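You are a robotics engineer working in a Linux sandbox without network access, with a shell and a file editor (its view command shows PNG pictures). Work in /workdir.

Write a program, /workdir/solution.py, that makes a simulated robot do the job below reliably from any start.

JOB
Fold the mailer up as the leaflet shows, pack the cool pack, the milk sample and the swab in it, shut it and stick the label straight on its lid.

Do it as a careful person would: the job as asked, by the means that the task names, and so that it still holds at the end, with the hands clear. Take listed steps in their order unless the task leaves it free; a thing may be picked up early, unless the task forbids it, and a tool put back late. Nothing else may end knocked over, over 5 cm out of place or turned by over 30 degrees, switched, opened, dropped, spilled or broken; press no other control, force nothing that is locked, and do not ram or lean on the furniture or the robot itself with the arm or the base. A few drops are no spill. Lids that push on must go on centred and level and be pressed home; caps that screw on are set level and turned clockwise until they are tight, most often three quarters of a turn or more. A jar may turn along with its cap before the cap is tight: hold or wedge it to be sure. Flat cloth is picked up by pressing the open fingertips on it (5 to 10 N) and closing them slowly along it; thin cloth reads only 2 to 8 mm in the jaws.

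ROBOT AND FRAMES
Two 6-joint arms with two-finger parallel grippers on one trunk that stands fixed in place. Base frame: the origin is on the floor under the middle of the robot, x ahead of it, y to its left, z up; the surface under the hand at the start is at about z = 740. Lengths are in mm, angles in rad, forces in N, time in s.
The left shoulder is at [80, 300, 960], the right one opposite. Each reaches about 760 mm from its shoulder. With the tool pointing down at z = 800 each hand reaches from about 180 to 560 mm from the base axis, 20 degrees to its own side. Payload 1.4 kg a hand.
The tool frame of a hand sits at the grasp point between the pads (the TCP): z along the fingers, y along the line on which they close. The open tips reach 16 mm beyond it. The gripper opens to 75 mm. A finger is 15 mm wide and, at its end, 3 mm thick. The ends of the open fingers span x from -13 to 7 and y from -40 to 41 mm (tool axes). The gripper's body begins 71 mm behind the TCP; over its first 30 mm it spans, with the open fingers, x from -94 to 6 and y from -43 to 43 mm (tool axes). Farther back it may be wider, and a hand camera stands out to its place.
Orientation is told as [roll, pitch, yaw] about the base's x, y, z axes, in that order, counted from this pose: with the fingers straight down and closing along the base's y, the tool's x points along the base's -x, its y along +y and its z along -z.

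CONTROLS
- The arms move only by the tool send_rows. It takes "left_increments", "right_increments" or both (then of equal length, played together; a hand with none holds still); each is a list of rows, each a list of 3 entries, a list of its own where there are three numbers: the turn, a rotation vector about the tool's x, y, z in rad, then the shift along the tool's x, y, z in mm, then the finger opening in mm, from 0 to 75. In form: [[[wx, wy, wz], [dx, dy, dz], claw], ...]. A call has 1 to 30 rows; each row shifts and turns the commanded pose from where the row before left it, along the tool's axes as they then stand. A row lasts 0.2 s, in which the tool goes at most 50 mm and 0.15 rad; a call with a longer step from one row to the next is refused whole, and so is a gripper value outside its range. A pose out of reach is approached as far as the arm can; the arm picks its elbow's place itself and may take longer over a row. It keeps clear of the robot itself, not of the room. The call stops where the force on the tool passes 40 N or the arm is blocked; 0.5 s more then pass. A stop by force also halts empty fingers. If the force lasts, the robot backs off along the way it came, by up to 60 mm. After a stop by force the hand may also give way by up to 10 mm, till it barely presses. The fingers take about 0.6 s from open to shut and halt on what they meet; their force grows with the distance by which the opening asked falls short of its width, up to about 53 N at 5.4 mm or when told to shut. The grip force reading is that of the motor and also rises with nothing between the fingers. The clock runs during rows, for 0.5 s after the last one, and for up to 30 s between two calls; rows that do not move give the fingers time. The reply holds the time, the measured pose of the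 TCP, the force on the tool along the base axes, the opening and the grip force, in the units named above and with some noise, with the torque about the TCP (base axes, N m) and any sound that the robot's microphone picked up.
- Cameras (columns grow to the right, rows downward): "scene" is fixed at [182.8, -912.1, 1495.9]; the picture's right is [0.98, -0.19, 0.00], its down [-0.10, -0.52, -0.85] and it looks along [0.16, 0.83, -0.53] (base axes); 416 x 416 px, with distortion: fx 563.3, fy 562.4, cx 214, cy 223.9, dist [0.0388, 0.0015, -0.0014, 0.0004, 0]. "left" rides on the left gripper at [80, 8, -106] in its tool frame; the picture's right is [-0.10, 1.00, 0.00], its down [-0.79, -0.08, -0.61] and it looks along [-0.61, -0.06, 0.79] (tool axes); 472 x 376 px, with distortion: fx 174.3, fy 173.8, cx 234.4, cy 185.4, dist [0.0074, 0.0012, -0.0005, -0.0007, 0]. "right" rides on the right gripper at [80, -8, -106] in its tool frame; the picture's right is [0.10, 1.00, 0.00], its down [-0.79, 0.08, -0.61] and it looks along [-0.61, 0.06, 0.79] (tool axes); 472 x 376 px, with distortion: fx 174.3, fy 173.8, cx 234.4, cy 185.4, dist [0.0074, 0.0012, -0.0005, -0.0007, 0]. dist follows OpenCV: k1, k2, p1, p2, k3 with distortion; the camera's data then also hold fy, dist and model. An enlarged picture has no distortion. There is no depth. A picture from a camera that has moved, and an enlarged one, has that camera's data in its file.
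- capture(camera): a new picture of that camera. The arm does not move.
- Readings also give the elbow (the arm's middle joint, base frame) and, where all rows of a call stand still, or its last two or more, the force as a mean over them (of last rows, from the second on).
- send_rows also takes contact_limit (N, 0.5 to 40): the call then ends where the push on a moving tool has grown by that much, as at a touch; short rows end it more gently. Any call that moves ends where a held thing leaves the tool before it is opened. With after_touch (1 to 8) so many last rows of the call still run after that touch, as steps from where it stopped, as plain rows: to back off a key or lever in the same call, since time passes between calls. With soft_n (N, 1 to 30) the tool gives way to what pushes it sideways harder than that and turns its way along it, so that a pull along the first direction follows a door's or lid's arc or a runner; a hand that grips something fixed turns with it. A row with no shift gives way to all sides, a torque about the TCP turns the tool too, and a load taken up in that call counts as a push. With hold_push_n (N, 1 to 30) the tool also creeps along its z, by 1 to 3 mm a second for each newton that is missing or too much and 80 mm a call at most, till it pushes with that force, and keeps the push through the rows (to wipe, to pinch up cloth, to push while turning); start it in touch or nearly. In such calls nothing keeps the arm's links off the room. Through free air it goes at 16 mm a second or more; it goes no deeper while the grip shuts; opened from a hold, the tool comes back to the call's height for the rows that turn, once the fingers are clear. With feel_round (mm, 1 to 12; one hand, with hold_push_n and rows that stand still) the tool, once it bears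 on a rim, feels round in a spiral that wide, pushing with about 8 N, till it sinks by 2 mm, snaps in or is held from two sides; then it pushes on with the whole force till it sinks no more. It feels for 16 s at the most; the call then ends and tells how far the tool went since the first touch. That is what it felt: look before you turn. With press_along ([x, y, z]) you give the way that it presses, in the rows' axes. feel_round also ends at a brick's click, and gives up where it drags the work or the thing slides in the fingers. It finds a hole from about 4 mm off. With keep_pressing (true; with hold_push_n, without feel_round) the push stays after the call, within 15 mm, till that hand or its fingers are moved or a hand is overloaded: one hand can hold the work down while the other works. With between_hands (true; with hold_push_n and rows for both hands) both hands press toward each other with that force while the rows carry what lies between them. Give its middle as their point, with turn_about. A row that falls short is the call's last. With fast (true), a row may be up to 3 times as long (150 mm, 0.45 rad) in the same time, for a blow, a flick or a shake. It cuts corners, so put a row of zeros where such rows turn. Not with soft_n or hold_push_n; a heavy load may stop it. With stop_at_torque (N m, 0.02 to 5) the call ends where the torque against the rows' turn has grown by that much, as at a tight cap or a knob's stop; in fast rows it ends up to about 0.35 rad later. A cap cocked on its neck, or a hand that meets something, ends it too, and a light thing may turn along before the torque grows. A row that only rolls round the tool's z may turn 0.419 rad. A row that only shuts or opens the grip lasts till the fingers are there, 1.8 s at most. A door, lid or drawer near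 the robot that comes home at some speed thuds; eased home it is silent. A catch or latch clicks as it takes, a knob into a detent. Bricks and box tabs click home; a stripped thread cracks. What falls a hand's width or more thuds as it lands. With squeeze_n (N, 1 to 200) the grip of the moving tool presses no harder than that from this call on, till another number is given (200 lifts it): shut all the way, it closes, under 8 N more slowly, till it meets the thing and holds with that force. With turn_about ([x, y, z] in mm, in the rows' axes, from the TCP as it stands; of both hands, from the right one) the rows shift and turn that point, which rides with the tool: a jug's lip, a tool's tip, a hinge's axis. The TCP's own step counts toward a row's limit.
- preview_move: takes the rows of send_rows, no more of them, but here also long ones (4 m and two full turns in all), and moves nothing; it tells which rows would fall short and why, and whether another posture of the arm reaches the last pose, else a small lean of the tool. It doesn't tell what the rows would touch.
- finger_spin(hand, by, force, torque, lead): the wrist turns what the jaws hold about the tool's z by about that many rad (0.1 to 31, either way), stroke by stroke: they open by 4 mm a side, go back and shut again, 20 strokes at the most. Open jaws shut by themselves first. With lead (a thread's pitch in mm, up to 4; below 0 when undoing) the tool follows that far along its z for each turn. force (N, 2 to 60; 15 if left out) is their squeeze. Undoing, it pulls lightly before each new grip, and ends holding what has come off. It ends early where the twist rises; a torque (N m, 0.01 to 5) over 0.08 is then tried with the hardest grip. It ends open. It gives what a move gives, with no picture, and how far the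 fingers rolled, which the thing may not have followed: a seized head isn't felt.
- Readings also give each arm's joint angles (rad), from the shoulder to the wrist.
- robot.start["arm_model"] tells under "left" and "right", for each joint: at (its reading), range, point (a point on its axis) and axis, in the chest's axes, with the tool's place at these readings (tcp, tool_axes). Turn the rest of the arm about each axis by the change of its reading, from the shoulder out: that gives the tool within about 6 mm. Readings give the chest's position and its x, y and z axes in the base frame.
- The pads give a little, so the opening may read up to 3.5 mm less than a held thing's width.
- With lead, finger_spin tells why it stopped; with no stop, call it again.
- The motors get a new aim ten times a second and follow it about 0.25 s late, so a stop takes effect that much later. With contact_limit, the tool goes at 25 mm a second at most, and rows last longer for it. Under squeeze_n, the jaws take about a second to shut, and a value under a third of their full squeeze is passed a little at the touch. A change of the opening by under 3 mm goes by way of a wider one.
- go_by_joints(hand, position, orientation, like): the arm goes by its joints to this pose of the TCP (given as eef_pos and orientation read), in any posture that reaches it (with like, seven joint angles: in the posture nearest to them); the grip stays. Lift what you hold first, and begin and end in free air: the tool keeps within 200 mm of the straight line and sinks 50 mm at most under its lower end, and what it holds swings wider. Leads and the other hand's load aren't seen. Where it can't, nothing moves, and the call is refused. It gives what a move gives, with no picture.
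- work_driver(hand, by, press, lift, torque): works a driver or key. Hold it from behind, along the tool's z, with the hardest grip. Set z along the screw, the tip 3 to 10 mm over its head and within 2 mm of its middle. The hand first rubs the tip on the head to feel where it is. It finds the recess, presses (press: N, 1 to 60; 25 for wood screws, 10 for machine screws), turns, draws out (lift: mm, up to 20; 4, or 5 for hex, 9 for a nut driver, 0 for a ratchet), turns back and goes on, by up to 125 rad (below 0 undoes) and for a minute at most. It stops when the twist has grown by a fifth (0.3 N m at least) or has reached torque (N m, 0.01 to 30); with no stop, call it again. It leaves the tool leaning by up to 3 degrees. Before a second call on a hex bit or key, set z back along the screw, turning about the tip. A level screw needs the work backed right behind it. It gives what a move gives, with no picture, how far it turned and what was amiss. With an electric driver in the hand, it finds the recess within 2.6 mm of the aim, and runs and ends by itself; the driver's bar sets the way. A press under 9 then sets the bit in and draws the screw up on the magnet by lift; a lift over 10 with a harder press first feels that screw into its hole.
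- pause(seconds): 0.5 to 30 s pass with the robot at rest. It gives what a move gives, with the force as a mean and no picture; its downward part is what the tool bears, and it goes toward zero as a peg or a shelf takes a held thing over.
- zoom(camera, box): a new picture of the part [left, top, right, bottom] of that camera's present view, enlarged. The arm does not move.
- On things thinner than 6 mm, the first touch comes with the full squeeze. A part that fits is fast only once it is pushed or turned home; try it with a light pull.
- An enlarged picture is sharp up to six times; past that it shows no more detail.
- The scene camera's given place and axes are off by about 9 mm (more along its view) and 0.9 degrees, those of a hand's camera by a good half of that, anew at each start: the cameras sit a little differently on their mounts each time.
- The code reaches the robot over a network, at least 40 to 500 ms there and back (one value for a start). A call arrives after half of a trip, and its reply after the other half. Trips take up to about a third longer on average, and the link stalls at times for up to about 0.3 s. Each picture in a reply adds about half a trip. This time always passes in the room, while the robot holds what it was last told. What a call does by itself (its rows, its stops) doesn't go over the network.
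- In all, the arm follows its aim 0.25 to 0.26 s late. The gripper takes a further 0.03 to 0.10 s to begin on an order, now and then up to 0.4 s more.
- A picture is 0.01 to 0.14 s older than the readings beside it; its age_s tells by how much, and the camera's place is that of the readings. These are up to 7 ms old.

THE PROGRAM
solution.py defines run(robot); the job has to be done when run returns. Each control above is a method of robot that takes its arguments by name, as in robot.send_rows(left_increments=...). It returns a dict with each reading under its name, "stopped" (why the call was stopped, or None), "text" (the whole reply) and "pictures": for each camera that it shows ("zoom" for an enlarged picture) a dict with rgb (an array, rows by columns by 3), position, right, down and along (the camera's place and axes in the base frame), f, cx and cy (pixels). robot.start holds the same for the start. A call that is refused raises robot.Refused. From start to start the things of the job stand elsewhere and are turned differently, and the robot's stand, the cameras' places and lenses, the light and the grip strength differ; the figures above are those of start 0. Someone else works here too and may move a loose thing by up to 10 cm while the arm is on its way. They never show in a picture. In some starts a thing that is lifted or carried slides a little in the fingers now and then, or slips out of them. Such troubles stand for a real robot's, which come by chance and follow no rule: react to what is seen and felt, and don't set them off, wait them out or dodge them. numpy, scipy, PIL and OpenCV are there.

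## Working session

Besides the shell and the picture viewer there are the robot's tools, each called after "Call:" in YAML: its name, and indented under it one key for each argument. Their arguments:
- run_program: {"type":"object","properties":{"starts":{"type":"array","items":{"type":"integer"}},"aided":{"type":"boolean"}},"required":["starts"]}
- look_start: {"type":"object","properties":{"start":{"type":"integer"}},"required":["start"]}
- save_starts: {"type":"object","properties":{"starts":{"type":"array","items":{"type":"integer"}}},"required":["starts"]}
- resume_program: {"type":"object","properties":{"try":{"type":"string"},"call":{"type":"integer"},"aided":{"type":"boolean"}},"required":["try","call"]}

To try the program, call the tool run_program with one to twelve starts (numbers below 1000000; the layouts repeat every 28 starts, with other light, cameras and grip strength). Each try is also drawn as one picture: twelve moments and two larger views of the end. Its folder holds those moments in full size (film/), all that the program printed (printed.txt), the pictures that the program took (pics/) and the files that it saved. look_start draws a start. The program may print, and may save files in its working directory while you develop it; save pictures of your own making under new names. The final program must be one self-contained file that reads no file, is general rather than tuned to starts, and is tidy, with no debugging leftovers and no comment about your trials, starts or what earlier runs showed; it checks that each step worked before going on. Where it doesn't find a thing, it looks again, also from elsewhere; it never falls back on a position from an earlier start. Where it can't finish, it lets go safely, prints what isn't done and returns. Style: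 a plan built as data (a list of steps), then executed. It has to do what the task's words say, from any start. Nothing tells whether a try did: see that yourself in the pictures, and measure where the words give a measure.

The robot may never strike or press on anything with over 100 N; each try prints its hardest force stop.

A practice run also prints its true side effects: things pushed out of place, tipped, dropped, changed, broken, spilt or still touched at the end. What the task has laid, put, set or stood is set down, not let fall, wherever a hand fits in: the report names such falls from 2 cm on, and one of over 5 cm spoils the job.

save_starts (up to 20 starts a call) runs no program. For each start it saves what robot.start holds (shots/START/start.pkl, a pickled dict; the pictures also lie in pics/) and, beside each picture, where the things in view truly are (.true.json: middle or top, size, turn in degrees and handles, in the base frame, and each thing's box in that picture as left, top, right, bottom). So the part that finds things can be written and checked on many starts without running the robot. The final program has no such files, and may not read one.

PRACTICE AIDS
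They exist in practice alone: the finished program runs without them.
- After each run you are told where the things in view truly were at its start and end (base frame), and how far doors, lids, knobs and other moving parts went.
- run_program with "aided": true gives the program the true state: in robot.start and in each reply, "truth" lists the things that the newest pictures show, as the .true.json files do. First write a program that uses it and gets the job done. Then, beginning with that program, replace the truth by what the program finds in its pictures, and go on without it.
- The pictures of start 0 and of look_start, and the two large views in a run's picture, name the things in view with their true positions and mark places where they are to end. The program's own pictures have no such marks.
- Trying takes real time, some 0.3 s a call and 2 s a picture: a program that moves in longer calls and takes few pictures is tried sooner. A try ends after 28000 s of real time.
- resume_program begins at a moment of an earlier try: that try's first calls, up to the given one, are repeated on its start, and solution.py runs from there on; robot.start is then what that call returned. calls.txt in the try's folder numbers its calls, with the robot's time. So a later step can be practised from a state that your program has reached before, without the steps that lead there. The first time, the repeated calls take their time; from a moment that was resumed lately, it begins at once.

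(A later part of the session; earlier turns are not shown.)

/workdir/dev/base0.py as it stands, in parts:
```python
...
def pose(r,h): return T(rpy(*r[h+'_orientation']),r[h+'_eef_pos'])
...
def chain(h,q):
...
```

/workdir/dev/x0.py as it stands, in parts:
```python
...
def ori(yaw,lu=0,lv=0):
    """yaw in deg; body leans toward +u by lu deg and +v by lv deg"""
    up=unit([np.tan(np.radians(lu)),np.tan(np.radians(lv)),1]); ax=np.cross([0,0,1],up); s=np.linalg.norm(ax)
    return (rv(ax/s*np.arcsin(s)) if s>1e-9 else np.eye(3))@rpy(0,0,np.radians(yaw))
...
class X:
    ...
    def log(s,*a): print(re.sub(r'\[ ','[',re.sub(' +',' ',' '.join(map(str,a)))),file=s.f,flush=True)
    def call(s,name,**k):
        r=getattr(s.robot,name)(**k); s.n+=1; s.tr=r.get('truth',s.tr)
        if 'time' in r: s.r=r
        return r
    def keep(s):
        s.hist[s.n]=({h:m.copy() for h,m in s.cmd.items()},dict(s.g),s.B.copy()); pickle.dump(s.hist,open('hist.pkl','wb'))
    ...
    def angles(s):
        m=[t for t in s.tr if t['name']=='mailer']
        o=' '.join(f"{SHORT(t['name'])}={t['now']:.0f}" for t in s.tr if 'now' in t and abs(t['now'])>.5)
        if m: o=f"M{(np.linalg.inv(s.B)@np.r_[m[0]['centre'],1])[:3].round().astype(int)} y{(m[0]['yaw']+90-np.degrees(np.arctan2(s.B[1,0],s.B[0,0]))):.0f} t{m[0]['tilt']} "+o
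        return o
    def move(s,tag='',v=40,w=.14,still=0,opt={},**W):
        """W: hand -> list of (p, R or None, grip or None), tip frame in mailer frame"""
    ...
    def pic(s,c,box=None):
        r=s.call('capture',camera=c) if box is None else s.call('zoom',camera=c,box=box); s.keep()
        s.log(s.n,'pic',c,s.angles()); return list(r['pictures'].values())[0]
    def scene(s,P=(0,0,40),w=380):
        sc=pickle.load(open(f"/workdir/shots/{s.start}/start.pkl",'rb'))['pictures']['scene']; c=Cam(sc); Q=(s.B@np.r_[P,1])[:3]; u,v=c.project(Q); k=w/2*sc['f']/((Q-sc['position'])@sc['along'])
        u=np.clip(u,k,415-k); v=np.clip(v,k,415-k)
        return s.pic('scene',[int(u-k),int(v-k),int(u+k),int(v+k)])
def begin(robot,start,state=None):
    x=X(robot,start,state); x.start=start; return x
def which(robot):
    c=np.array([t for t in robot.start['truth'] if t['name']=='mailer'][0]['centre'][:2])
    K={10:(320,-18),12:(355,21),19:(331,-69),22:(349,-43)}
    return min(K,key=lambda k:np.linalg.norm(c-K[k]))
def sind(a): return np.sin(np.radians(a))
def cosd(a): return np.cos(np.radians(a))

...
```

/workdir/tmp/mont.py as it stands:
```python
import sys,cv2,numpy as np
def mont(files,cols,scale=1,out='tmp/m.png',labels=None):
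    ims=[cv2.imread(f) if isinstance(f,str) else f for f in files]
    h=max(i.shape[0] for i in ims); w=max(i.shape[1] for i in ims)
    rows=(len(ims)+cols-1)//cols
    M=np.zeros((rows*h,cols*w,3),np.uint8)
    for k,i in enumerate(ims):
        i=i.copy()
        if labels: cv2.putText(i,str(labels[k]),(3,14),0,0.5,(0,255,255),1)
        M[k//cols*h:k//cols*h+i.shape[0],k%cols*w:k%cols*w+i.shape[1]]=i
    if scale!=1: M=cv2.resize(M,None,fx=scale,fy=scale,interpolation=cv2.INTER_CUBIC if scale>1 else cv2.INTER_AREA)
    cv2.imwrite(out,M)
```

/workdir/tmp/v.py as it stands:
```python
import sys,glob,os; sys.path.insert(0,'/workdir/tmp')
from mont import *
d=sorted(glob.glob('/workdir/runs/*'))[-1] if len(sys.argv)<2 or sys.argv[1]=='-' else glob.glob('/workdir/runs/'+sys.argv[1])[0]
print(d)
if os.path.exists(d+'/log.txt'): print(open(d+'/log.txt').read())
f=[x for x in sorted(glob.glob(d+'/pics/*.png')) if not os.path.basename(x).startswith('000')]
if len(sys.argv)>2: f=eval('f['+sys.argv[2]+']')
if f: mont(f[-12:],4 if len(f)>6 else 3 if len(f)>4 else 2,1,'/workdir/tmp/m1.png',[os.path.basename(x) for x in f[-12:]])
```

```bash
cd /workdir; python -c "import mujoco;print(mujoco.__version__)"; cat > solution.py <<'EOF'
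import sys; sys.path.insert(0,'/workdir/dev')
from x0 import *
def ear(x,u):
    OR=ori(30,0,-25); g=75
    O=ori(0,0,12); off=-O[:,1]*g/2
    x.move('pre',right=[([u,-40,60],OR,0)],left=[(off+[u,150,60],O,g)])
    x.move('hold',v=8,right=[([u,-40,10],),([u,-40,0],),([u,-44,-9],)])
    x.move('down',v=8,left=[(off+[u,150,10],O),(off+[u,150,-1],O)])
    x.move('in',v=4,left=[(off+[u,132,-1],O)])
    def P(a,r=43,z=0): return (off+[u,87.6+r*cosd(a),z+r*sind(a)],)
    x.move('up',v=5,left=[P(10),P(20),P(30)])
    S=ori(0,0,35)
    x.move('out',v=15,left=[(off+[u,155,20],),([u,155,20],S,0),([u,155,3],)])
    x.move('in',v=5,left=[([u,130,3],)])
    def P(a,r=40): return ([u,87.6+r*cosd(a)+3*sind(a),1.4+r*sind(a)-3*cosd(a)],)
    for top in [45,60,90,110,130,150]:
        x.move(f'arc{top}',v=8,left=[P(a) for a in range(max(15,top-50),top+1,5)],still=2)
        x.move('back',v=8,left=[P(a) for a in range(top,max(15,top-60),-10)],still=2)
    x.call('pause',seconds=20); x.log(x.angles())
    x.pic('left')
def strip(x):
    OR=ori(30,0,-25); g=75
    O=ori(0,0,15); off=-O[:,1]*g/2
    x.move('pre',right=[([0,0,60],OR,0)],left=[(off+[0,226,60],O,g)])
    x.move('hold',v=8,right=[([0,0,10],),([0,0,0],),([0,-4,-9],)])
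    for k in range(2):
        x.move('down',v=8,left=[(off+[0,226,10],O),(off+[0,226,0],O)])
        x.move('in',v=4,left=[(off+[0,202,0],O)])
        x.move('up',v=8,left=[(off+[0,202,15],O),(off+[0,195,30],O)])
        x.move('out',v=15,left=[(off+[0,230,25],O)])
    S=ori(0,0,40)
    x.move('out',v=15,left=[([0,230,20],S,0),([0,230,3],)])
    for v,z in [(205,3),(190,10),(170,10),(150,15),(140,25),(125,35),(110,40),(92,45),(80,45),(100,45),(130,35),(170,15)]:
        x.move('up',v=5,left=[([0,v,z],)])
        if v in(150,80): x.pic('right')
    x.scene()
def run(robot):
    s=which(robot); x=begin(robot,s)
    if s==22: ear(x,85)
    if s==12: strip(x)
EOF
```

```text
3.10.0
```

Call:
run_program:
  starts: [22,12]
  aided: true

```text
start 22: the program ran to its end; ended at 69 s after 21 calls; force stops 0; side effects: ms box back is still touched; picture: runs/014_start22/film.png
truly, at the start (base frame, mm): mailer middle [349.0, -43.0, 741.0], turned -87.0 degrees; cool pack middle [464.0, 271.0, 750.0], turned -148.0 degrees; mailer inside top [353.0, -42.0, 743.0], turned -87.0 degrees; milk sample middle [408.0, 379.0, 757.0], turned -151.0 degrees; swab middle [607.0, 174.0, 748.0], turned -168.0 degrees; label middle [401.0, -408.0, 815.0], turned -126.0 degrees; mailer left inner wall middle [339.0, 146.0, 741.0], turned to 0.0 degrees (shut 90.0, open 0.0); mailer front wall middle [260.0, -47.0, 741.0], turned to -0.0 degrees (shut 90.0, open 0.0); mailer left wall top middle [341.0, 113.0, 741.0], turned to 0.0 degrees (shut 90.0, open 0.0); mailer right front ear middle [267.0, -161.0, 741.0], turned to -0.0 degrees (shut 90.0, open 0.0); mailer left outer wall middle [343.0, 79.0, 741.0], turned to -0.0 degrees (shut 90.0, open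 0.0); mailer left front ear middle [255.0, 66.0, 741.0], turned to -0.0 degrees (shut 90.0, open 0.0); mailer left back ear middle [431.0, 76.0, 741.0], turned to 0.0 degrees (shut 90.0, open 0.0); mailer right outer wall middle [355.0, -164.0, 741.0], turned to -0.0 degrees (shut 90.0, open 0.0); mailer right wall top middle [357.0, -198.0, 741.0], turned to 0.0 degrees (shut 90.0, open 0.0); mailer back wall middle [439.0, -38.0, 741.0], turned to -0.0 degrees (shut 90.0, open 0.0)
truly, at the end (base frame, mm): mailer middle [349.0, -47.0, 742.0], turned -87.0 degrees; cool pack middle [464.0, 271.0, 750.0], turned -148.0 degrees; mailer inside top [353.0, -47.0, 743.0], turned -87.0 degrees; milk sample middle [408.0, 379.0, 757.0], turned -151.0 degrees; swab middle [607.0, 174.0, 748.0], turned -168.0 degrees; label middle [401.0, -408.0, 815.0], turned -126.0 degrees; mailer back wall middle [438.0, -43.0, 741.0], turned to 0.1 degrees (shut 90.0, open 0.0); mailer left back ear middle [431.0, 70.0, 746.0], turned to 9.3 degrees (shut 90.0, open 0.0); mailer right back ear middle [442.0, -157.0, 742.0], turned to 0.1 degrees (shut 90.0, open 0.0); mailer lid middle [526.0, -39.0, 741.0], turned to 0.0 degrees (shut 90.0, open 0.0); mailer left outer wall middle [343.0, 74.0, 742.0], turned to 0.3 degrees (shut 90.0, open 0.0); mailer left lid wing middle [522.0, 63.0, 742.0], turned to 0.8 degrees (shut 90.0, open 0.0); mailer right lid wing middle [532.0, -141.0, 742.0], turned to 0.1 degrees (shut 90.0, open 0.0); mailer right outer wall middle [355.0, -169.0, 742.0], turned to 0.0 degrees (shut 90.0, open 0.0); mailer left wall top middle [341.0, 108.0, 742.0], turned to -0.0 degrees (shut 90.0, open 0.0); mailer left inner wall middle [340.0, 141.0, 742.0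], turned to -0.0 degrees (shut 90.0, open 0.0)
truly, parts that move: mailer left inner wall turns from 90 (shut) to 0 (open) degrees: 0 at the start, 0 to 0 on the way, -0 at the end; mailer front wall turns from 90 (shut) to 0 (open) degrees: -0 at the start, -0 to -0 on the way, -0 at the end; mailer left wall top turns from 90 (shut) to 0 (open) degrees: 0 at the start, 0 to 0 on the way, -0 at the end; mailer right front ear turns from 90 (shut) to 0 (open) degrees: -0 at the start, -0 to -0 on the way, -0 at the end; mailer left outer wall turns from 90 (shut) to 0 (open) degrees: -0 at the start, -0 to 0.4 on the way, 0.3 at the end; mailer left front ear turns from 90 (shut) to 0 (open) degrees: -0 at the start, -0 to -0 on the way, -0 at the end; mailer left back ear turns from 90 (shut) to 0 (open) degrees: 0 at the start, -0.1 to 27.1 on the way, 9.3 at the end; mailer right outer wall turns from 90 (shut) to 0 (open) degrees: -0 at the start, -0 to -0 on the way, 0 at the end

start 12: the program ran to its end; ended at 47 s after 26 calls; force stops 2, the hardest at 46 N; side effects: ms box is still touched; picture: runs/014_start12/film.png
truly, at the start (base frame, mm): mailer middle [355.0, 21.0, 741.0], turned -73.0 degrees; cool pack middle [363.0, 416.0, 750.0], turned -104.0 degrees; mailer inside top [359.0, 22.0, 743.0], turned -73.0 degrees; milk sample middle [533.0, 256.0, 757.0], turned 48.0 degrees; swab middle [436.0, 261.0, 748.0], turned 73.0 degrees; label middle [440.0, -296.0, 815.0], turned -96.0 degrees; black lead middle [338.0, -480.0, 743.0]; mailer left inner wall middle [299.0, 201.0, 741.0], turned to 0.0 degrees (shut 90.0, open 0.0); mailer left wall top middle [309.0, 170.0, 741.0], turned to 0.0 degrees (shut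 90.0, open 0.0); mailer left outer wall middle [319.0, 137.0, 741.0], turned to -0.0 degrees (shut 90.0, open 0.0); mailer left back ear middle [405.0, 156.0, 741.0], turned to 0.0 degrees (shut 90.0, open 0.0); black plug middle [457.0, -446.0, 746.0], turned -90.0 degrees; mailer left front ear middle [237.0, 104.0, 741.0], turned to -0.0 degrees (shut 90.0, open 0.0); label feeder middle [478.0, -300.0, 777.0], turned -96.0 degrees; red lead middle [338.0, -590.0, 743.0]; black plug middle [457.0, -514.0, 746.0], turned -90.0 degrees
truly, at the end (base frame, mm): mailer middle [363.0, -10.0, 741.0], turned -72.0 degrees; cool pack middle [363.0, 416.0, 750.0], turned -104.0 degrees; mailer inside top [367.0, -8.0, 743.0], turned -72.0 degrees; milk sample middle [533.0, 256.0, 757.0], turned 48.0 degrees; swab middle [436.0, 261.0, 748.0], turned 73.0 degrees; label middle [440.0, -296.0, 815.0], turned -96.0 degrees; mailer left inner wall middle [305.0, 170.0, 742.0], turned to 0.3 degrees (shut 90.0, open 0.0); mailer left wall top middle [315.0, 138.0, 742.0], turned to 0.1 degrees (shut 90.0, open 0.0); mailer left outer wall middle [326.0, 106.0, 741.0], turned to -0.0 degrees (shut 90.0, open 0.0); mailer front wall middle [278.0, -37.0, 742.0], turned to 0.3 degrees (shut 90.0, open 0.0); mailer back wall middle [448.0, 18.0, 741.0], turned to 0.0 degrees (shut 90.0, open 0.0); mailer left back ear middle [412.0, 126.0, 742.0], turned to 0.1 degrees (shut 90.0, open 0.0); mailer left front ear middle [244.0, 71.0, 742.0], turned to 0.1 degrees (shut 90.0, open 0.0); mailer right outer wall middle [400.0, -125.0, 742.0], turned to 0.0 degrees (shut 90.0, open 0.0); mailer right front ear middle [314.0, -145.0, 742.0], turned to 0.2 degrees (shut 90.0, open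 0.0); mailer right back ear middle [482.0, -91.0, 742.0], turned to 0.1 degrees (shut 90.0, open 0.0)
truly, parts that move: mailer left inner wall turns from 90 (shut) to 0 (open) degrees: 0 at the start, 0 to 7.9 on the way, 0.3 at the end; mailer left wall top turns from 90 (shut) to 0 (open) degrees: 0 at the start, -0.1 to 8.3 on the way, 0.1 at the end; mailer left outer wall turns from 90 (shut) to 0 (open) degrees: -0 at the start, -0 to 4.6 on the way, -0 at the end; mailer left back ear turns from 90 (shut) to 0 (open) degrees: 0 at the start, 0 to 0.1 on the way, 0.1 at the end; mailer left front ear turns from 90 (shut) to 0 (open) degrees: -0 at the start, -0 to 0.1 on the way, 0.1 at the end; mailer front wall turns from 90 (shut) to 0 (open) degrees: 0 at the start, 0 to 0.3 on the way, 0.3 at the end; mailer back wall turns from 90 (shut) to 0 (open) degrees: -0 at the start, -0 to -0 on the way, 0 at the end; mailer right outer wall turns from 90 (shut) to 0 (open) degrees: -0 at the start, -0 to 0.5 on the way, 0 at the end
```

```bash
cd /workdir; cat runs/014_start22/log.txt runs/014_start12/log.txt | cut -c1-250; python tmp/v.py 014_start12 >/dev/null
```

```text
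1 pre r[83.3 -38.7 60. ] e[-1.7 1.3 -0. ] F[-7 -2 1] g0.0 l[85.1 113.9 67.8] e[0.1 0.6 0.1] F[-7 4 1] g75.0 | M[0 0 1] y-0 t0 
2 hold r[83.6 -39.4 2.9] e[-1.4 4.6 11.9] F[2 -2 15] g0.0 | M[0 0 2] y-0 t0 
3 down l[84.7 113.5 7.9] e[-0.3 0.2 1.1] F[-5 4 4] g75.0 | M[0 0 2] y-0 t0 
4 in l[83.3 105.1 6.2] e[-1.7 9.8 -0.6] F[-2 4 3] g75.0 | M[0 0 2] y-0 t0 
5 up l[83.5 99.3 25.7] e[-1.5 11.2 -3.6] F[0 4 -2] g75.0 | M[0 0 2] y-0 t0 lbe=20
6 out l[84.6 155.3 3.9] e[-0.4 0.3 0.9] F[-5 1 2] g0.0 | M[0 1 2] y-0 t0 lbe=3
7 in l[83.7 139.3 2.2] e[-1.3 9.3 -0.8] F[-4 10 9] g0.0 | M[0 1 2] y-0 t0 
8 arc45 l[83.9 136.2 17.9] e[-1.1 18.2 -9.6] F[1 10 0] g0.0 | M[0 0 2] y-0 t0 lbe=15
9 back l[84.1 139.1 9.8] e[-0.9 14. -5.8] F[1 4 3] g0.0 | M[0 0 2] y-0 t0 lbe=7
10 arc60 l[83.8 134. 22.3] e[-1.2 23.8 -12.2] F[0 12 2] g0.0 | M[0 0 2] y-0 t0 lbe=20
11 back l[84.2 139.5 6.2] e[-0.8 13.3 -6.1] F[1 5 3] g0.0 | M[0 0 2] y-0 t0 lbe=3
12 arc90 l[82.9 127. 28. ] e[-2.1 36.4 -13.4] F[2 18 9] g0.0 | M[0 -1 2] y-0 t0 lbe=27
13 back l[83.8 134.4 18.5] e[-1.2 14.3 -6.4] F[0 6 3] g0.0 | M[0 -2 2] y-0 t0 lbe=16
14 arc110 l[87.6 77.4 39.4] e[2.6 0.7 -0.6] F[0 0 1] g0.0 | M[0 -5 2] y-0 t0 lbe=9 llw=1
15 back l[87.1 109.8 34.6] e[2.1 -0.4 0.1] F[-2 0 0] g0.0 | M[0 -5 2] y-0 t0 lbe=9 llw=1
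16 arc130 l[86.2 64.4 35.1] e[1.2 0.2 1.1] F[-1 1 0] g0.0 | M[0 -5 2] y-0 t0 lbe=9 llw=1
17 back l[87.4 96.9 40.1] e[2.4 -0.6 -0.2] F[3 -1 -1] g0.0 | M[0 -5 2] y-0 t0 lbe=9 llw=1
18 arc150 l[87. 54.6 25.3] e[2. 0.2 1.3] F[-2 2 1] g0.0 | M[0 -5 2] y-0 t0 lbe=9 llw=1
19 back l[88.6 83.2 39.7] e[3.6 -0.4 -1.7] F[2 -2 -1] g0.0 | M[0 -5 2] y-0 t0 lbe=9 llw=1
M[0 -4 2] y-0 t0 lbe=9 llw=1
21 pic left M[0 -4 2] y-0 t0 lbe=9 llw=1
1 pre r[-0.7 -1.1 60.1] e[-0.7 -1.1 0.1] F[-7 -1 1] g0.1 l[-0. 190.1 70.8] e[-0. 0.3 1.1] F[-2 0 2] g75.0 | M[0 0 1] y-0 t0 
2 hold r[-0.6 -0.1 2.2] e[-0.6 3.9 11.2] F[1 -3 17] g0.1 | M[0 0 1] y-0 t0 
3 down l[0.3 190.3 10.9] e[0.3 0.5 1.2] F[0 0 2] g75.0 | M[0 0 1] y-0 t0 
4 in l[-0.6 179.5 7.5] e[-0.6 13.7 -2.2] F[-1 7 6] g75.0 | M[0 0 1] y-0 t0 
5 up l[-1.1 174.8 35.2] e[-1.1 16.1 -4.5] F[2 5 -2] g75.0 | M[0 0 1] y-0 t0 liw=8 lwt=8 low=5
6 out l[-0.4 193.9 34.5] e[-0.4 0.1 -0.2] F[3 -2 -1] g75.0 | M[0 0 1] y-0 t0 
7 down l[0.4 191. 10.2] e[0.4 1.3 0.5] F[0 -1 2] g75.0 | M[0 0 1] y-0 t0 
8 in l[-1.4 179.7 7.5] e[-1.4 13.9 -2.2] F[-2 7 5] g75.0 | M[0 0 1] y-0 t0 
9 up l[-1.7 174.9 35. ] e[-1.7 16.1 -4.7] F[1 5 -2] g75.0 | M[0 0 1] y-0 t0 liw=8 lwt=8 low=5
10 out l[0.1 194. 34.2] e[0.1 0.3 -0.5] F[0 -1 1] g75.0 | M[0 0 1] y-0 t0 
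11 out l[0.1 230.6 2.6] e[0.1 0.6 -0.4] F[-2 1 4] g0.2 | M[0 0 1] y-0 t0 
12 up l[-1.7 214.5 1.3] e[-1.7 9.5 -1.7] F[3 20 16] g0.2 | M[0 -2 1] y-0 t0 
13 up l[-2.5 207.3 1.5] e[-2.5 17.3 -8.5] F[2 22 14] g0.2 | M[-1 -9 1] y-0 t0 
 !! ['stopped in row 3 (left hand): the force on the tool passed its limit at 40 N (the readings are from after the stop); the commanded pose is now the measured one']
14 up l[-3.4 204.5 2.2] e[0. 0. 0.] F[0 0 4] g0.2 | M[0 -21 2] y-0 t0 liw=1 lwt=1 low=1
 !! ['stopped in row 10 (left hand): the force on the tool passed its limit at 46 N (the readings are from after the stop); the commanded pose is now the measured one']
15 up l[-4.1 195.1 0.5] e[0. 0. 0.] F[1 2 8] g0.3 | M[-1 -26 1] y1 t0 
16 pic right M[-1 -26 2] y1 t0 
17 up l[-0.8 138.5 25.1] e[-0.8 -1.5 0.1] F[0 1 -3] g0.2 | M[-1 -32 1] y1 t0 
18 up l[0.2 122.3 36. ] e[0.2 -2.7 1. ] F[-3 2 2] g0.2 | M[-1 -32 1] y1 t0 
19 up l[0. 107.6 41.6] e[0. -2.4 1.6] F[0 1 -1] g0.2 | M[-1 -32 1] y1 t0 
20 up l[-0.1 89.6 46.8] e[-0.1 -2.4 1.8] F[-2 2 0] g0.2 | M[-1 -32 1] y1 t0 
21 up l[-1. 77.5 47.7] e[-1. -2.5 2.7] F[-2 1 1] g0.2 | M[-1 -32 1] y1 t0 
22 pic right M[-1 -32 1] y1 t0 
23 up l[-0.4 97.5 45.9] e[-0.4 -2.5 0.9] F[2 -2 -2] g0.2 | M[-1 -32 1] y1 t0 
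24 up l[-0.4 127.3 36. ] e[-0.4 -2.7 1. ] F[3 -3 -2] g0.2 | M[-1 -32 1] y1 t0 
25 up l[-0.8 167.1 16. ] e[-0.8 -2.9 1. ] F[2 -1 0] g0.2 | M[-1 -32 1] y1 t0 
26 pic scene M[-1 -32 1] y1 t0 
```

```bash
cd /workdir; cat > solution.py <<'EOF'
import sys; sys.path.insert(0,'/workdir/dev')
from x0 import *
def F(p,lean,g=75):
    O=ori(0,0,lean); return (np.array(p,float)-O[:,1]*g/2,O,g)
def ear(x,u):
    OR=ori(30,0,-25)
    x.move('pre',right=[([u,-60,60],OR,0)],left=[F([u,150,60],15)])
    x.move('hold',v=8,right=[([u,-60,10],),([u,-60,0],),([u,-64,-9],)])
    x.move('down',v=8,left=[F([u,150,10],15),F([u,150,0],15)])
    x.move('in',v=4,left=[F([u,128,0],15)])
    x.move('up',v=5,left=[F([u,127,18],15)])
    for l in (30,45,60): x.move('roll',v=5,left=[F([u,125,20],l)])
    def P(a,l,r=40): return F([u,87.6+r*cosd(a)+1.4*sind(a),1.4+r*sind(a)-1.4*cosd(a)],l,40)
    for top in [45,60,75,90,110,130,150]:
        x.move(f'arc{top}',v=8,left=[P(a,max(10,85-a)) for a in range(max(30,top-50),top+1,5)],still=2)
        x.move('back',v=8,left=[P(a,max(10,85-a)) for a in range(top,max(15,top-60),-10)],still=2)
    x.call('pause',seconds=20); x.log(x.angles())
    x.pic('left')
def strip(x):
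    OR=ori(30,0,-25)
    x.move('pre',right=[([0,0,60],OR,0)],left=[F([0,226,60],15)])
    x.move('hold',v=8,right=[([0,0,10],),([0,0,0],),([0,-4,-9],)])
    x.move('down',v=8,left=[F([0,226,10],15),F([0,226,0],15)])
    x.move('in',v=4,left=[F([0,202,0],15)])
    x.move('up',v=8,left=[F([0,202,15],15),F([0,195,30],15)])
    for l in (30,45,55): x.move('roll',v=5,left=[F([0,195,30],l)])
    for v,z in [(180,30),(165,30),(150,30),(135,32),(120,36),(105,40),(92,40),(80,40),(100,40),(130,30),(160,15)]:
        x.move('up',v=5,left=[F([0,v,z],45,75)])
        if v in(150,80): x.pic('right')
    x.scene()
def run(robot):
    s=which(robot); x=begin(robot,s)
    if s==22: ear(x,85)
    if s==12: strip(x)
EOF
```

```text
(no output)
```

Call:
run_program:
  starts: [22,12]
  aided: true

```text
start 22: the program ran to its end; ended at 76 s after 24 calls; force stops 0; side effects: ms box back is still touched; picture: runs/015_start22/film.png
truly, at the start (base frame, mm): mailer middle [349.0, -43.0, 741.0], turned -87.0 degrees; cool pack middle [464.0, 271.0, 750.0], turned -148.0 degrees; mailer inside top [353.0, -42.0, 743.0], turned -87.0 degrees; milk sample middle [408.0, 379.0, 757.0], turned -151.0 degrees; swab middle [607.0, 174.0, 748.0], turned -168.0 degrees; label middle [401.0, -408.0, 815.0], turned -126.0 degrees; mailer left inner wall middle [339.0, 146.0, 741.0], turned to 0.0 degrees (shut 90.0, open 0.0); mailer front wall middle [260.0, -47.0, 741.0], turned to -0.0 degrees (shut 90.0, open 0.0); mailer left wall top middle [341.0, 113.0, 741.0], turned to 0.0 degrees (shut 90.0, open 0.0); mailer right front ear middle [267.0, -161.0, 741.0], turned to -0.0 degrees (shut 90.0, open 0.0); mailer left outer wall middle [343.0, 79.0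, 741.0], turned to -0.0 degrees (shut 90.0, open 0.0); mailer left front ear middle [255.0, 66.0, 741.0], turned to -0.0 degrees (shut 90.0, open 0.0); mailer left back ear middle [431.0, 76.0, 741.0], turned to 0.0 degrees (shut 90.0, open 0.0); mailer right outer wall middle [355.0, -164.0, 741.0], turned to -0.0 degrees (shut 90.0, open 0.0); mailer right wall top middle [357.0, -198.0, 741.0], turned to 0.0 degrees (shut 90.0, open 0.0); mailer back wall middle [439.0, -38.0, 741.0], turned to -0.0 degrees (shut 90.0, open 0.0)
truly, at the end (base frame, mm): mailer middle [349.0, -42.0, 742.0], turned -87.0 degrees; cool pack middle [464.0, 271.0, 750.0], turned -148.0 degrees; mailer inside top [353.0, -42.0, 743.0], turned -87.0 degrees; milk sample middle [408.0, 379.0, 757.0], turned -151.0 degrees; swab middle [607.0, 174.0, 748.0], turned -168.0 degrees; label middle [401.0, -408.0, 815.0], turned -126.0 degrees; mailer right back ear middle [443.0, -151.0, 742.0], turned to 0.1 degrees (shut 90.0, open 0.0); mailer back wall middle [439.0, -37.0, 741.0], turned to 0.0 degrees (shut 90.0, open 0.0); mailer left back ear middle [431.0, 76.0, 742.0], turned to 0.0 degrees (shut 90.0, open 0.0); mailer right lid wing middle [533.0, -135.0, 742.0], turned to 0.1 degrees (shut 90.0, open 0.0); mailer right outer wall middle [355.0, -163.0, 742.0], turned to 0.0 degrees (shut 90.0, open 0.0); mailer lid middle [526.0, -33.0, 741.0], turned to 0.0 degrees (shut 90.0, open 0.0); mailer left outer wall middle [343.0, 79.0, 742.0], turned to -0.0 degrees (shut 90.0, open 0.0); mailer left lid wing middle [522.0, 69.0, 742.0], turned to 0.0 degrees (shut 90.0, open 0.0); mailer right wall top middle [357.0, -197.0, 742.0], turned to -0.0 degrees (shut 90.0, open 0.0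); mailer left wall top middle [341.0, 113.0, 742.0], turned to -0.0 degrees (shut 90.0, open 0.0)
truly, parts that move: mailer left inner wall turns from 90 (shut) to 0 (open) degrees: 0 at the start, 0 to 0 on the way, -0 at the end; mailer front wall turns from 90 (shut) to 0 (open) degrees: -0 at the start, -0 to -0 on the way, -0 at the end; mailer left wall top turns from 90 (shut) to 0 (open) degrees: 0 at the start, 0 to 0 on the way, -0 at the end; mailer right front ear turns from 90 (shut) to 0 (open) degrees: -0 at the start, -0 to -0 on the way, -0 at the end; mailer left outer wall turns from 90 (shut) to 0 (open) degrees: -0 at the start, -0 to -0 on the way, -0 at the end; mailer left front ear turns from 90 (shut) to 0 (open) degrees: -0 at the start, -0 to -0 on the way, -0 at the end; mailer left back ear turns from 90 (shut) to 0 (open) degrees: 0 at the start, 0 to 0 on the way, 0 at the end; mailer right outer wall turns from 90 (shut) to 0 (open) degrees: -0 at the start, -0 to -0 on the way, 0 at the end

start 12: the program ran to its end; ended at 36 s after 22 calls; force stops 0; side effects: ms box is still touched; picture: runs/015_start12/film.png
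truly, at the start (base frame, mm): mailer middle [355.0, 21.0, 741.0], turned -73.0 degrees; cool pack middle [363.0, 416.0, 750.0], turned -104.0 degrees; mailer inside top [359.0, 22.0, 743.0], turned -73.0 degrees; milk sample middle [533.0, 256.0, 757.0], turned 48.0 degrees; swab middle [436.0, 261.0, 748.0], turned 73.0 degrees; label middle [440.0, -296.0, 815.0], turned -96.0 degrees; black lead middle [338.0, -480.0, 743.0]; mailer left inner wall middle [299.0, 201.0, 741.0], turned to 0.0 degrees (shut 90.0, open 0.0); mailer left wall top middle [309.0, 170.0, 741.0], turned to 0.0 degrees (shut 90.0, open 0.0); mailer left outer wall middle [319.0, 137.0, 741.0], turned to -0.0 degrees (shut 90.0, open 0.0); mailer left back ear middle [405.0, 156.0, 741.0], turned to 0.0 degrees (shut 90.0, open 0.0); black plug middle [457.0, -446.0, 746.0], turned -90.0 degrees; mailer left front ear middle [237.0, 104.0, 741.0], turned to -0.0 degrees (shut 90.0, open 0.0); label feeder middle [478.0, -300.0, 777.0], turned -96.0 degrees; red lead middle [338.0, -590.0, 743.0]; black plug middle [457.0, -514.0, 746.0], turned -90.0 degrees
truly, at the end (base frame, mm): mailer middle [355.0, 21.0, 741.0], turned -73.0 degrees; cool pack middle [363.0, 416.0, 750.0], turned -104.0 degrees; mailer inside top [358.0, 22.0, 743.0], turned -73.0 degrees; milk sample middle [533.0, 256.0, 757.0], turned 48.0 degrees; swab middle [436.0, 261.0, 748.0], turned 73.0 degrees; label middle [440.0, -296.0, 815.0], turned -96.0 degrees; mailer left wall top middle [309.0, 170.0, 742.0], turned to -0.2 degrees (shut 90.0, open 0.0); mailer left outer wall middle [319.0, 137.0, 742.0], turned to 0.1 degrees (shut 90.0, open 0.0); mailer left inner wall middle [299.0, 202.0, 742.0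], turned to -0.0 degrees (shut 90.0, open 0.0); mailer back wall middle [440.0, 48.0, 741.0], turned to 0.0 degrees (shut 90.0, open 0.0); mailer front wall middle [269.0, -5.0, 741.0], turned to 0.0 degrees (shut 90.0, open 0.0); mailer left front ear middle [237.0, 104.0, 742.0], turned to 0.0 degrees (shut 90.0, open 0.0); mailer left back ear middle [405.0, 156.0, 741.0], turned to 0.0 degrees (shut 90.0, open 0.0); mailer right outer wall middle [390.0, -95.0, 741.0], turned to 0.0 degrees (shut 90.0, open 0.0); mailer right back ear middle [472.0, -61.0, 741.0], turned to 0.0 degrees (shut 90.0, open 0.0); mailer right front ear middle [304.0, -113.0, 742.0], turned to 0.0 degrees (shut 90.0, open 0.0)
truly, parts that move: mailer left inner wall turns from 90 (shut) to 0 (open) degrees: 0 at the start, 0 to 7.6 on the way, -0 at the end; mailer left wall top turns from 90 (shut) to 0 (open) degrees: 0 at the start, -0.2 to 8 on the way, -0.2 at the end; mailer left outer wall turns from 90 (shut) to 0 (open) degrees: -0 at the start, -0 to 4.8 on the way, 0.1 at the end; mailer left back ear turns from 90 (shut) to 0 (open) degrees: 0 at the start, 0 to 0 on the way, 0 at the end; mailer left front ear turns from 90 (shut) to 0 (open) degrees: -0 at the start, -0 to -0 on the way, 0 at the end; mailer front wall turns from 90 (shut) to 0 (open) degrees: 0 at the start, 0 to 0 on the way, 0 at the end; mailer back wall turns from 90 (shut) to 0 (open) degrees: -0 at the start, -0 to -0 on the way, 0 at the end; mailer right outer wall turns from 90 (shut) to 0 (open) degrees: -0 at the start, -0 to -0 on the way, 0 at the end
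```

```bash
cd /workdir; cat runs/015_start22/log.txt runs/015_start12/log.txt | cut -c1-250; python tmp/v.py 015_start12 >/dev/null
```

```text
1 pre r[83.7 -57.7 59.4] e[-1.3 2.3 -0.6] F[-7 -2 1] g0.0 l[84.5 115.7 69.3] e[-0.5 1.9 -0.4] F[-7 3 1] g75.0 | M[0 0 1] y-0 t0 
2 hold r[83.8 -58.7 2.8] e[-1.2 5.3 11.8] F[-3 -3 16] g0.0 | M[0 0 2] y-0 t0 
3 down l[86. 115. 10.1] e[1. 1.2 0.4] F[4 -1 3] g75.0 | M[0 0 2] y-0 t0 
4 in l[83.9 103.1 8.5] e[-1.1 11.3 -1.2] F[-1 5 3] g75.0 | M[0 0 2] y-0 t0 
5 up l[83.7 95.4 25.3] e[-1.3 4.7 -2.4] F[0 1 -2] g75.0 | M[0 0 2] y-0 t0 
6 roll l[84.2 92.6 37.9] e[-0.8 0.1 -0.8] F[4 -2 -2] g75.0 | M[0 1 2] y-0 t0 
7 roll l[84.6 98.6 45.8] e[-0.4 0.1 -0.7] F[-2 0 0] g75.0 | M[0 1 2] y-0 t0 
8 roll l[85.1 106.4 53. ] e[0.1 0.2 0.5] F[0 0 2] g75.0 | M[0 1 2] y-0 t0 
9 arc45 l[84.5 100.9 40. ] e[-0.5 -0.7 -1.6] F[1 0 -1] g39.7 | M[0 1 2] y-0 t0 
10 back l[85.7 115.1 34.3] e[0.7 0.6 -0.1] F[0 1 2] g39.7 | M[0 1 2] y-0 t0 
11 arc60 l[84.5 90.2 44.1] e[-0.5 -0.5 0.3] F[-3 2 1] g39.7 | M[0 1 2] y-0 t0 
12 back l[86. 117.6 31.4] e[1. 0.4 -0.5] F[1 0 0] g39.7 | M[0 1 2] y-0 t0 
13 arc75 l[84.9 79. 43. ] e[-0.1 -0.6 -0.2] F[-4 3 0] g39.7 | M[0 1 2] y-0 t0 
14 back l[85. 114.4 33.5] e[0. -0. -0.9] F[-2 -1 1] g39.7 | M[0 1 2] y-0 t0 
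15 arc90 l[84.2 69.1 44.8] e[-0.8 -0.2 -0. ] F[-4 4 0] g39.7 | M[0 1 2] y-0 t0 
16 back l[85.5 105.9 40.3] e[0.5 0.9 0.1] F[1 0 1] g39.7 | M[0 1 2] y-0 t0 
17 arc110 l[84.5 54.9 42.8] e[-0.5 -0.7 -0.1] F[-3 3 0] g39.7 | M[0 1 2] y-0 t0 
18 back l[84.9 91.4 41.8] e[-0.1 0.7 -2. ] F[3 -1 -1] g39.7 | M[0 1 2] y-0 t0 
19 arc130 l[84. 43.1 36.3] e[-1. -0.1 -0.1] F[-3 2 1] g39.7 | M[0 1 2] y-0 t0 
20 back l[83.6 75.6 42.7] e[-1.4 -0.7 -1.3] F[4 -2 -1] g39.7 | M[0 1 2] y-0 t0 
21 arc150 l[83.5 33.7 27.6] e[-1.5 -0.3 1.6] F[-4 2 0] g39.7 | M[0 1 2] y-0 t0 
22 back l[82.9 61.3 43.1] e[-2.1 -1.1 -1.4] F[-3 0 -1] g39.7 | M[0 1 2] y-0 t0 
M[0 1 2] y-0 t0 
24 pic left M[0 1 2] y-0 t0 
1 pre r[-0.7 -1.1 60.1] e[-0.7 -1.1 0.1] F[-7 -1 1] g0.1 l[-0. 190.1 70.8] e[-0. 0.3 1.1] F[-2 0 2] g75.0 | M[0 0 1] y-0 t0 
2 hold r[-0.6 -0.1 2.2] e[-0.6 3.9 11.2] F[1 -3 17] g0.1 | M[0 0 1] y-0 t0 
3 down l[0.5 190.2 10.2] e[0.5 0.4 0.5] F[0 0 3] g75.0 | M[0 0 1] y-0 t0 
4 in l[-1.2 179.5 7.5] e[-1.2 13.7 -2.2] F[-1 7 6] g75.0 | M[0 0 1] y-0 t0 
5 up l[-1.7 175. 35. ] e[-1.7 16.2 -4.7] F[2 5 -2] g75.0 | M[0 0 1] y-0 t0 liw=8 lwt=8 low=5
6 roll l[0.1 163.8 48.9] e[0.1 1.3 0.2] F[4 -1 -3] g75.0 | M[0 0 1] y-0 t0 
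7 roll l[1. 168.7 56.8] e[1. 0.2 0.3] F[-1 -1 3] g75.0 | M[0 0 1] y-0 t0 
8 roll l[-0.3 173.9 60.7] e[-0.3 0.5 -0. ] F[-3 -1 3] g75.0 | M[0 0 1] y-0 t0 
9 up l[-0.8 154.2 56.1] e[-0.8 0.8 -0.5] F[1 0 -2] g75.0 | M[0 0 1] y-0 t0 
10 up l[-0.6 138.9 56.9] e[-0.6 0.4 0.4] F[0 1 3] g75.0 | M[0 0 1] y-0 t0 
11 up l[-0.6 124.1 56.7] e[-0.6 0.6 0.2] F[-2 2 1] g75.0 | M[0 0 1] y-0 t0 
12 pic right M[0 0 1] y-0 t0 
13 up l[0.2 108.7 58.9] e[0.2 0.2 0.4] F[-1 1 2] g75.0 | M[0 0 1] y-0 t0 
14 up l[-1.3 93.8 63. ] e[-1.3 0.4 0.5] F[-1 0 -2] g75.0 | M[0 0 1] y-0 t0 
15 up l[-1. 79.4 66.9] e[-1. 1. 0.3] F[0 1 0] g75.0 | M[0 0 1] y-0 t0 
16 up l[-0.7 66.1 66.9] e[-0.7 0.6 0.4] F[-2 3 1] g75.0 | M[0 0 1] y-0 t0 
17 up l[-0.9 54.4 66.7] e[-0.9 0.9 0.1] F[-2 2 1] g75.0 | M[0 0 1] y-0 t0 
18 pic right M[0 0 1] y-0 t0 
19 up l[0.6 73.9 65.8] e[0.6 0.4 -0.8] F[2 -2 -3] g75.0 | M[0 0 1] y-0 t0 
20 up l[0.1 103.3 57. ] e[0.1 -0.2 0.4] F[0 -1 0] g75.0 | M[0 0 1] y-0 t0 
21 up l[0.6 134. 42.4] e[0.6 0.5 0.9] F[0 -1 1] g75.0 | M[0 0 1] y-0 t0 
22 pic scene M[0 0 1] y-0 t0 
```

```bash
cd /workdir; cat > tmp/k.py <<'EOF'
import sys,glob,pickle; sys.path.insert(0,'/workdir/dev')
from x0 import *
D={}
for f in sorted(glob.glob('runs/01[3-9]*/rec.pkl')):
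    for tag,cmd,r in pickle.load(open(f,'rb')):
        if r['stopped']: continue
        for h in SIDE:
            M=pose(r,h); q,_=ik(h,M); qc,_=ik(h,cmd[h])
            _,P,A=chain(h,q); F=np.array(r[h+'_ft_force']); Mo=np.array(r[h+'_moment'])
            tau=np.array([A[j]@(np.cross((M[:3,3]-P[j])/1000,F)+Mo) for j in range(6)])
            D.setdefault((f.split('_')[1][:7],h),[]).append((q-qc,tau))
np.set_printoptions(precision=3,suppress=True)
for k,L in D.items():
    dq=np.array([l[0] for l in L]); t=np.array([l[1] for l in L]); print(k,len(L))
    for j in range(6):
        a=np.polyfit(dq[:,j],t[:,j],1); print('  j',j,'K',a.round(2),'res',np.std(t[:,j]-np.polyval(a,dq[:,j])).round(3),'range',dq[:,j].min().round(4),dq[:,j].max().round(4), 'med|t|',np.median(abs(t[:,j])).round(2))
EOF
python tmp/k.py
```

```text
('start12', 'left') 55
  j 0 K [195.32   0.1 ] res 0.508 range -0.0177 0.0047 med|t| 0.14
  j 1 K [81.46 -0.01] res 0.636 range -0.0074 0.0051 med|t| 0.29
  j 2 K [109.7   -0.15] res 0.651 range -0.0094 0.0118 med|t| 0.58
  j 3 K [12.79  0.09] res 0.485 range -0.0225 0.0487 med|t| 0.39
  j 4 K [13.79  0.03] res 0.231 range -0.0217 0.0829 med|t| 0.18
  j 5 K [12.87 -0.02] res 0.073 range -0.03 0.0096 med|t| 0.08
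('start12', 'right') 55
  j 0 K [-25.54  -1.26] res 0.704 range -0.0146 -0.0003 med|t| 1.29
  j 1 K [-98.07  -6.71] res 2.424 range -0.0246 -0.0023 med|t| 6.2
  j 2 K [142.21  -0.85] res 1.289 range -0.0152 0.0085 med|t| 2.93
  j 3 K [-13.92   0.76] res 0.254 range -0.0041 0.0647 med|t| 0.29
  j 4 K [11.76 -0.03] res 0.132 range -0.0381 0.0032 med|t| 0.39
  j 5 K [0.7  0.09] res 0.055 range 0.0016 0.0218 med|t| 0.11
('start22', 'left') 50
  j 0 K [280.03  -0.12] res 0.454 range -0.0223 0.0032 med|t| 0.4
  j 1 K [43.68  0.03] res 0.871 range -0.0075 0.0133 med|t| 0.53
  j 2 K [35.26  0.65] res 1.135 range -0.0198 0.0144 med|t| 0.92
  j 3 K [8.63 0.42] res 0.796 range -0.0124 0.1002 med|t| 0.76
  j 4 K [13.02 -0.04] res 0.169 range -0.0063 0.1421 med|t| 0.16
  j 5 K [ 9.73 -0.04] res 0.09 range -0.0614 0.0097 med|t| 0.1
('start22', 'right') 50
  j 0 K [241.31  -0.67] res 0.334 range -0.0064 0.0061 med|t| 1.41
  j 1 K [472.6    1.65] res 0.881 range -0.0206 -0.0026 med|t| 6.41
  j 2 K [227.77  -0.73] res 0.77 range -0.0135 0.0102 med|t| 2.91
  j 3 K [-28.2    1.36] res 0.336 range -0.0077 0.0405 med|t| 0.54
  j 4 K [12.15 -0.07] res 0.121 range -0.0412 0.0052 med|t| 0.47
  j 5 K [3.01 0.1 ] res 0.044 range 0.0063 0.0198 med|t| 0.14
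```

```bash
cd /workdir; cat > tmp/k.py <<'EOF'
import sys,glob,pickle; sys.path.insert(0,'/workdir/dev')
from x0 import *
np.set_printoptions(precision=2,suppress=True)
for f,h,n in[('runs/014_start22/rec.pkl','left',15),('runs/014_start22/rec.pkl','right',5)]:
    for tag,cmd,r in pickle.load(open(f,'rb'))[:n]:
            M=pose(r,h); q,_=ik(h,M); qc,_=ik(h,cmd[h]); qr=np.delete(r[h+'_joint angles'],2)
            _,P,A=chain(h,q); F=np.array(r[h+'_ft_force']); Mo=np.array(r[h+'_moment'])
            tau=np.array([A[j]@(np.cross((M[:3,3]-P[j])/1000,F)+Mo) for j in range(6)])
            print(f'{tag:7}',((q-qc)*1000).round().astype(int),((qr-q)*1000).round().astype(int),tau,F,Mo)
EOF
python tmp/k.py
```

```text
pre     [ 0  1 -2  4  4  1] [-1  0  1 -1 -1 -3] [ 0.4   0.91  2.61  2.02 -0.02 -0.23] [-7.7  3.7  0.6] [ 0.02 -0.03 -0.05]
hold    [ 1  2 -4  2  4 -1] [ 0  1  0  1 -1  0] [-0.15  0.14  0.81  0.69  0.07 -0.11] [-2.4  1.9  0.6] [-0.01 -0.02 -0.02]
down    [ 1 -1 -4  9  3  1] [0 1 0 0 1 1] [-0.16 -0.48  1.36  1.51  0.03 -0.18] [-5.   3.6  4.1] [ 0.06 -0.03 -0.04]
in      [-3  3 -9 37 35 -9] [ 2  1 -4  2  2  0] [-0.87 -0.33  1.    1.19  0.4  -0.21] [-2.7  4.2  3.1] [ 0.17  0.02 -0.04]
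up      [ -5   8  -5  30  35 -14] [-1  0  0  1  0 -1] [-1.39  1.2   1.15  0.46  0.63 -0.21] [-0.4  4.1 -2. ] [-0.02 -0.02 -0.02]
out     [ 1 -6  6 -3  4  4] [ 0 -1 -1  0 -1  0] [ 0.59  0.37  1.56  1.04 -0.29  0.04] [-4.8  0.6  1.7] [0.   0.01 0.04]
in      [-10  -4  -6  39  26 -22] [ 0 -1  1 -1 -1  1] [-2.68 -2.32  0.65  1.31  0.07 -0.25] [-4.2  9.7  9.3] [-0.08 -0.1  -0.05]
arc45   [-10   2  -1  43  78 -33] [ 0  1  0 -1  0  0] [-3.55  0.43  0.92  0.5   1.26 -0.44] [0.  9.8 0. ] [-0.04 -0.07 -0.03]
back    [ -5  -5  -1  38  71 -18] [ 1  1  0 -2 -1 -1] [-1.67 -0.73 -0.1   0.28  0.53 -0.1 ] [0.4 4.4 2.6] [ 0.2   0.06 -0.01]
arc60   [-15   7  -8  63  97 -44] [1 2 0 1 0 0] [-4.01 -0.2   1.02  0.85  1.34 -0.49] [-1.  11.6  2.3] [ 0.03 -0.11 -0.03]
back    [ -6   1  -7  42  64 -16] [ 1  0 -1  0  0 -1] [-2.09 -0.69  0.02  0.33  0.63 -0.12] [0.3 5.5 2.6] [0.15 0.04 0.02]
arc90   [-22  -5  -4 100 142 -61] [ 1 -1  0  2  0  1] [-6.68 -2.65 -0.23  0.98  1.93 -0.64] [ 1.4 17.7  8.7] [ 0.16 -0.06 -0.07]
back    [ -5  -3  -2  41  71 -14] [ 0 -1  2 -2  1  1] [-2.36 -0.7   0.21  0.52  0.73 -0.12] [-0.1  6.4  3. ] [0.2  0.06 0.04]
arc110  [  1   3 -11   7  14   0] [ 0  0 -1  1  0 -2] [ 0.   -0.38 -0.16  0.03 -0.03  0.05] [-0.2  0.   1. ] [ 0.07 -0.02  0.05]
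back    [ 1  3 -8  3  7  6] [-1  0  0 -1  0  2] [ 0.5   0.28  0.55  0.36 -0.12  0.08] [-1.6 -0.5  0.1] [0.06 0.06 0.04]
pre     [ 5 -6 10 -7  5  7] [ 1 -1  2 -2  0  1] [ 0.45  0.83  2.34  1.78 -0.08  0.15] [-7.  -2.7  0.7] [-0.04  0.   -0.06]
hold    [ -2 -19  -7  26 -30  12] [ 0  1  0  1 -1  0] [-1.25 -6.43 -3.3   0.11 -0.47  0.18] [ 1.7 -2.3 15.5] [-0.07  0.06 -0.01]
down    [ -3 -19  -7  25 -32  13] [1 1 0 1 1 0] [-1.68 -6.38 -3.12  0.25 -0.38  0.13] [ 1.6 -3.6 15.7] [-0.02  0.09  0.02]
in      [ -3 -19  -7  25 -32  13] [1 1 0 1 1 0] [-0.89 -6.68 -3.42  0.11 -0.71  0.2 ] [ 1.4 -1.6 16.1] [0.   0.08 0.02]
up      [ -3 -19  -7  25 -32  13] [ 1  1  0  1 -1  0] [-1.56 -6.69 -3.51  0.05 -0.47  0.14] [ 2.3 -2.9 16. ] [0.   0.1  0.03]
```

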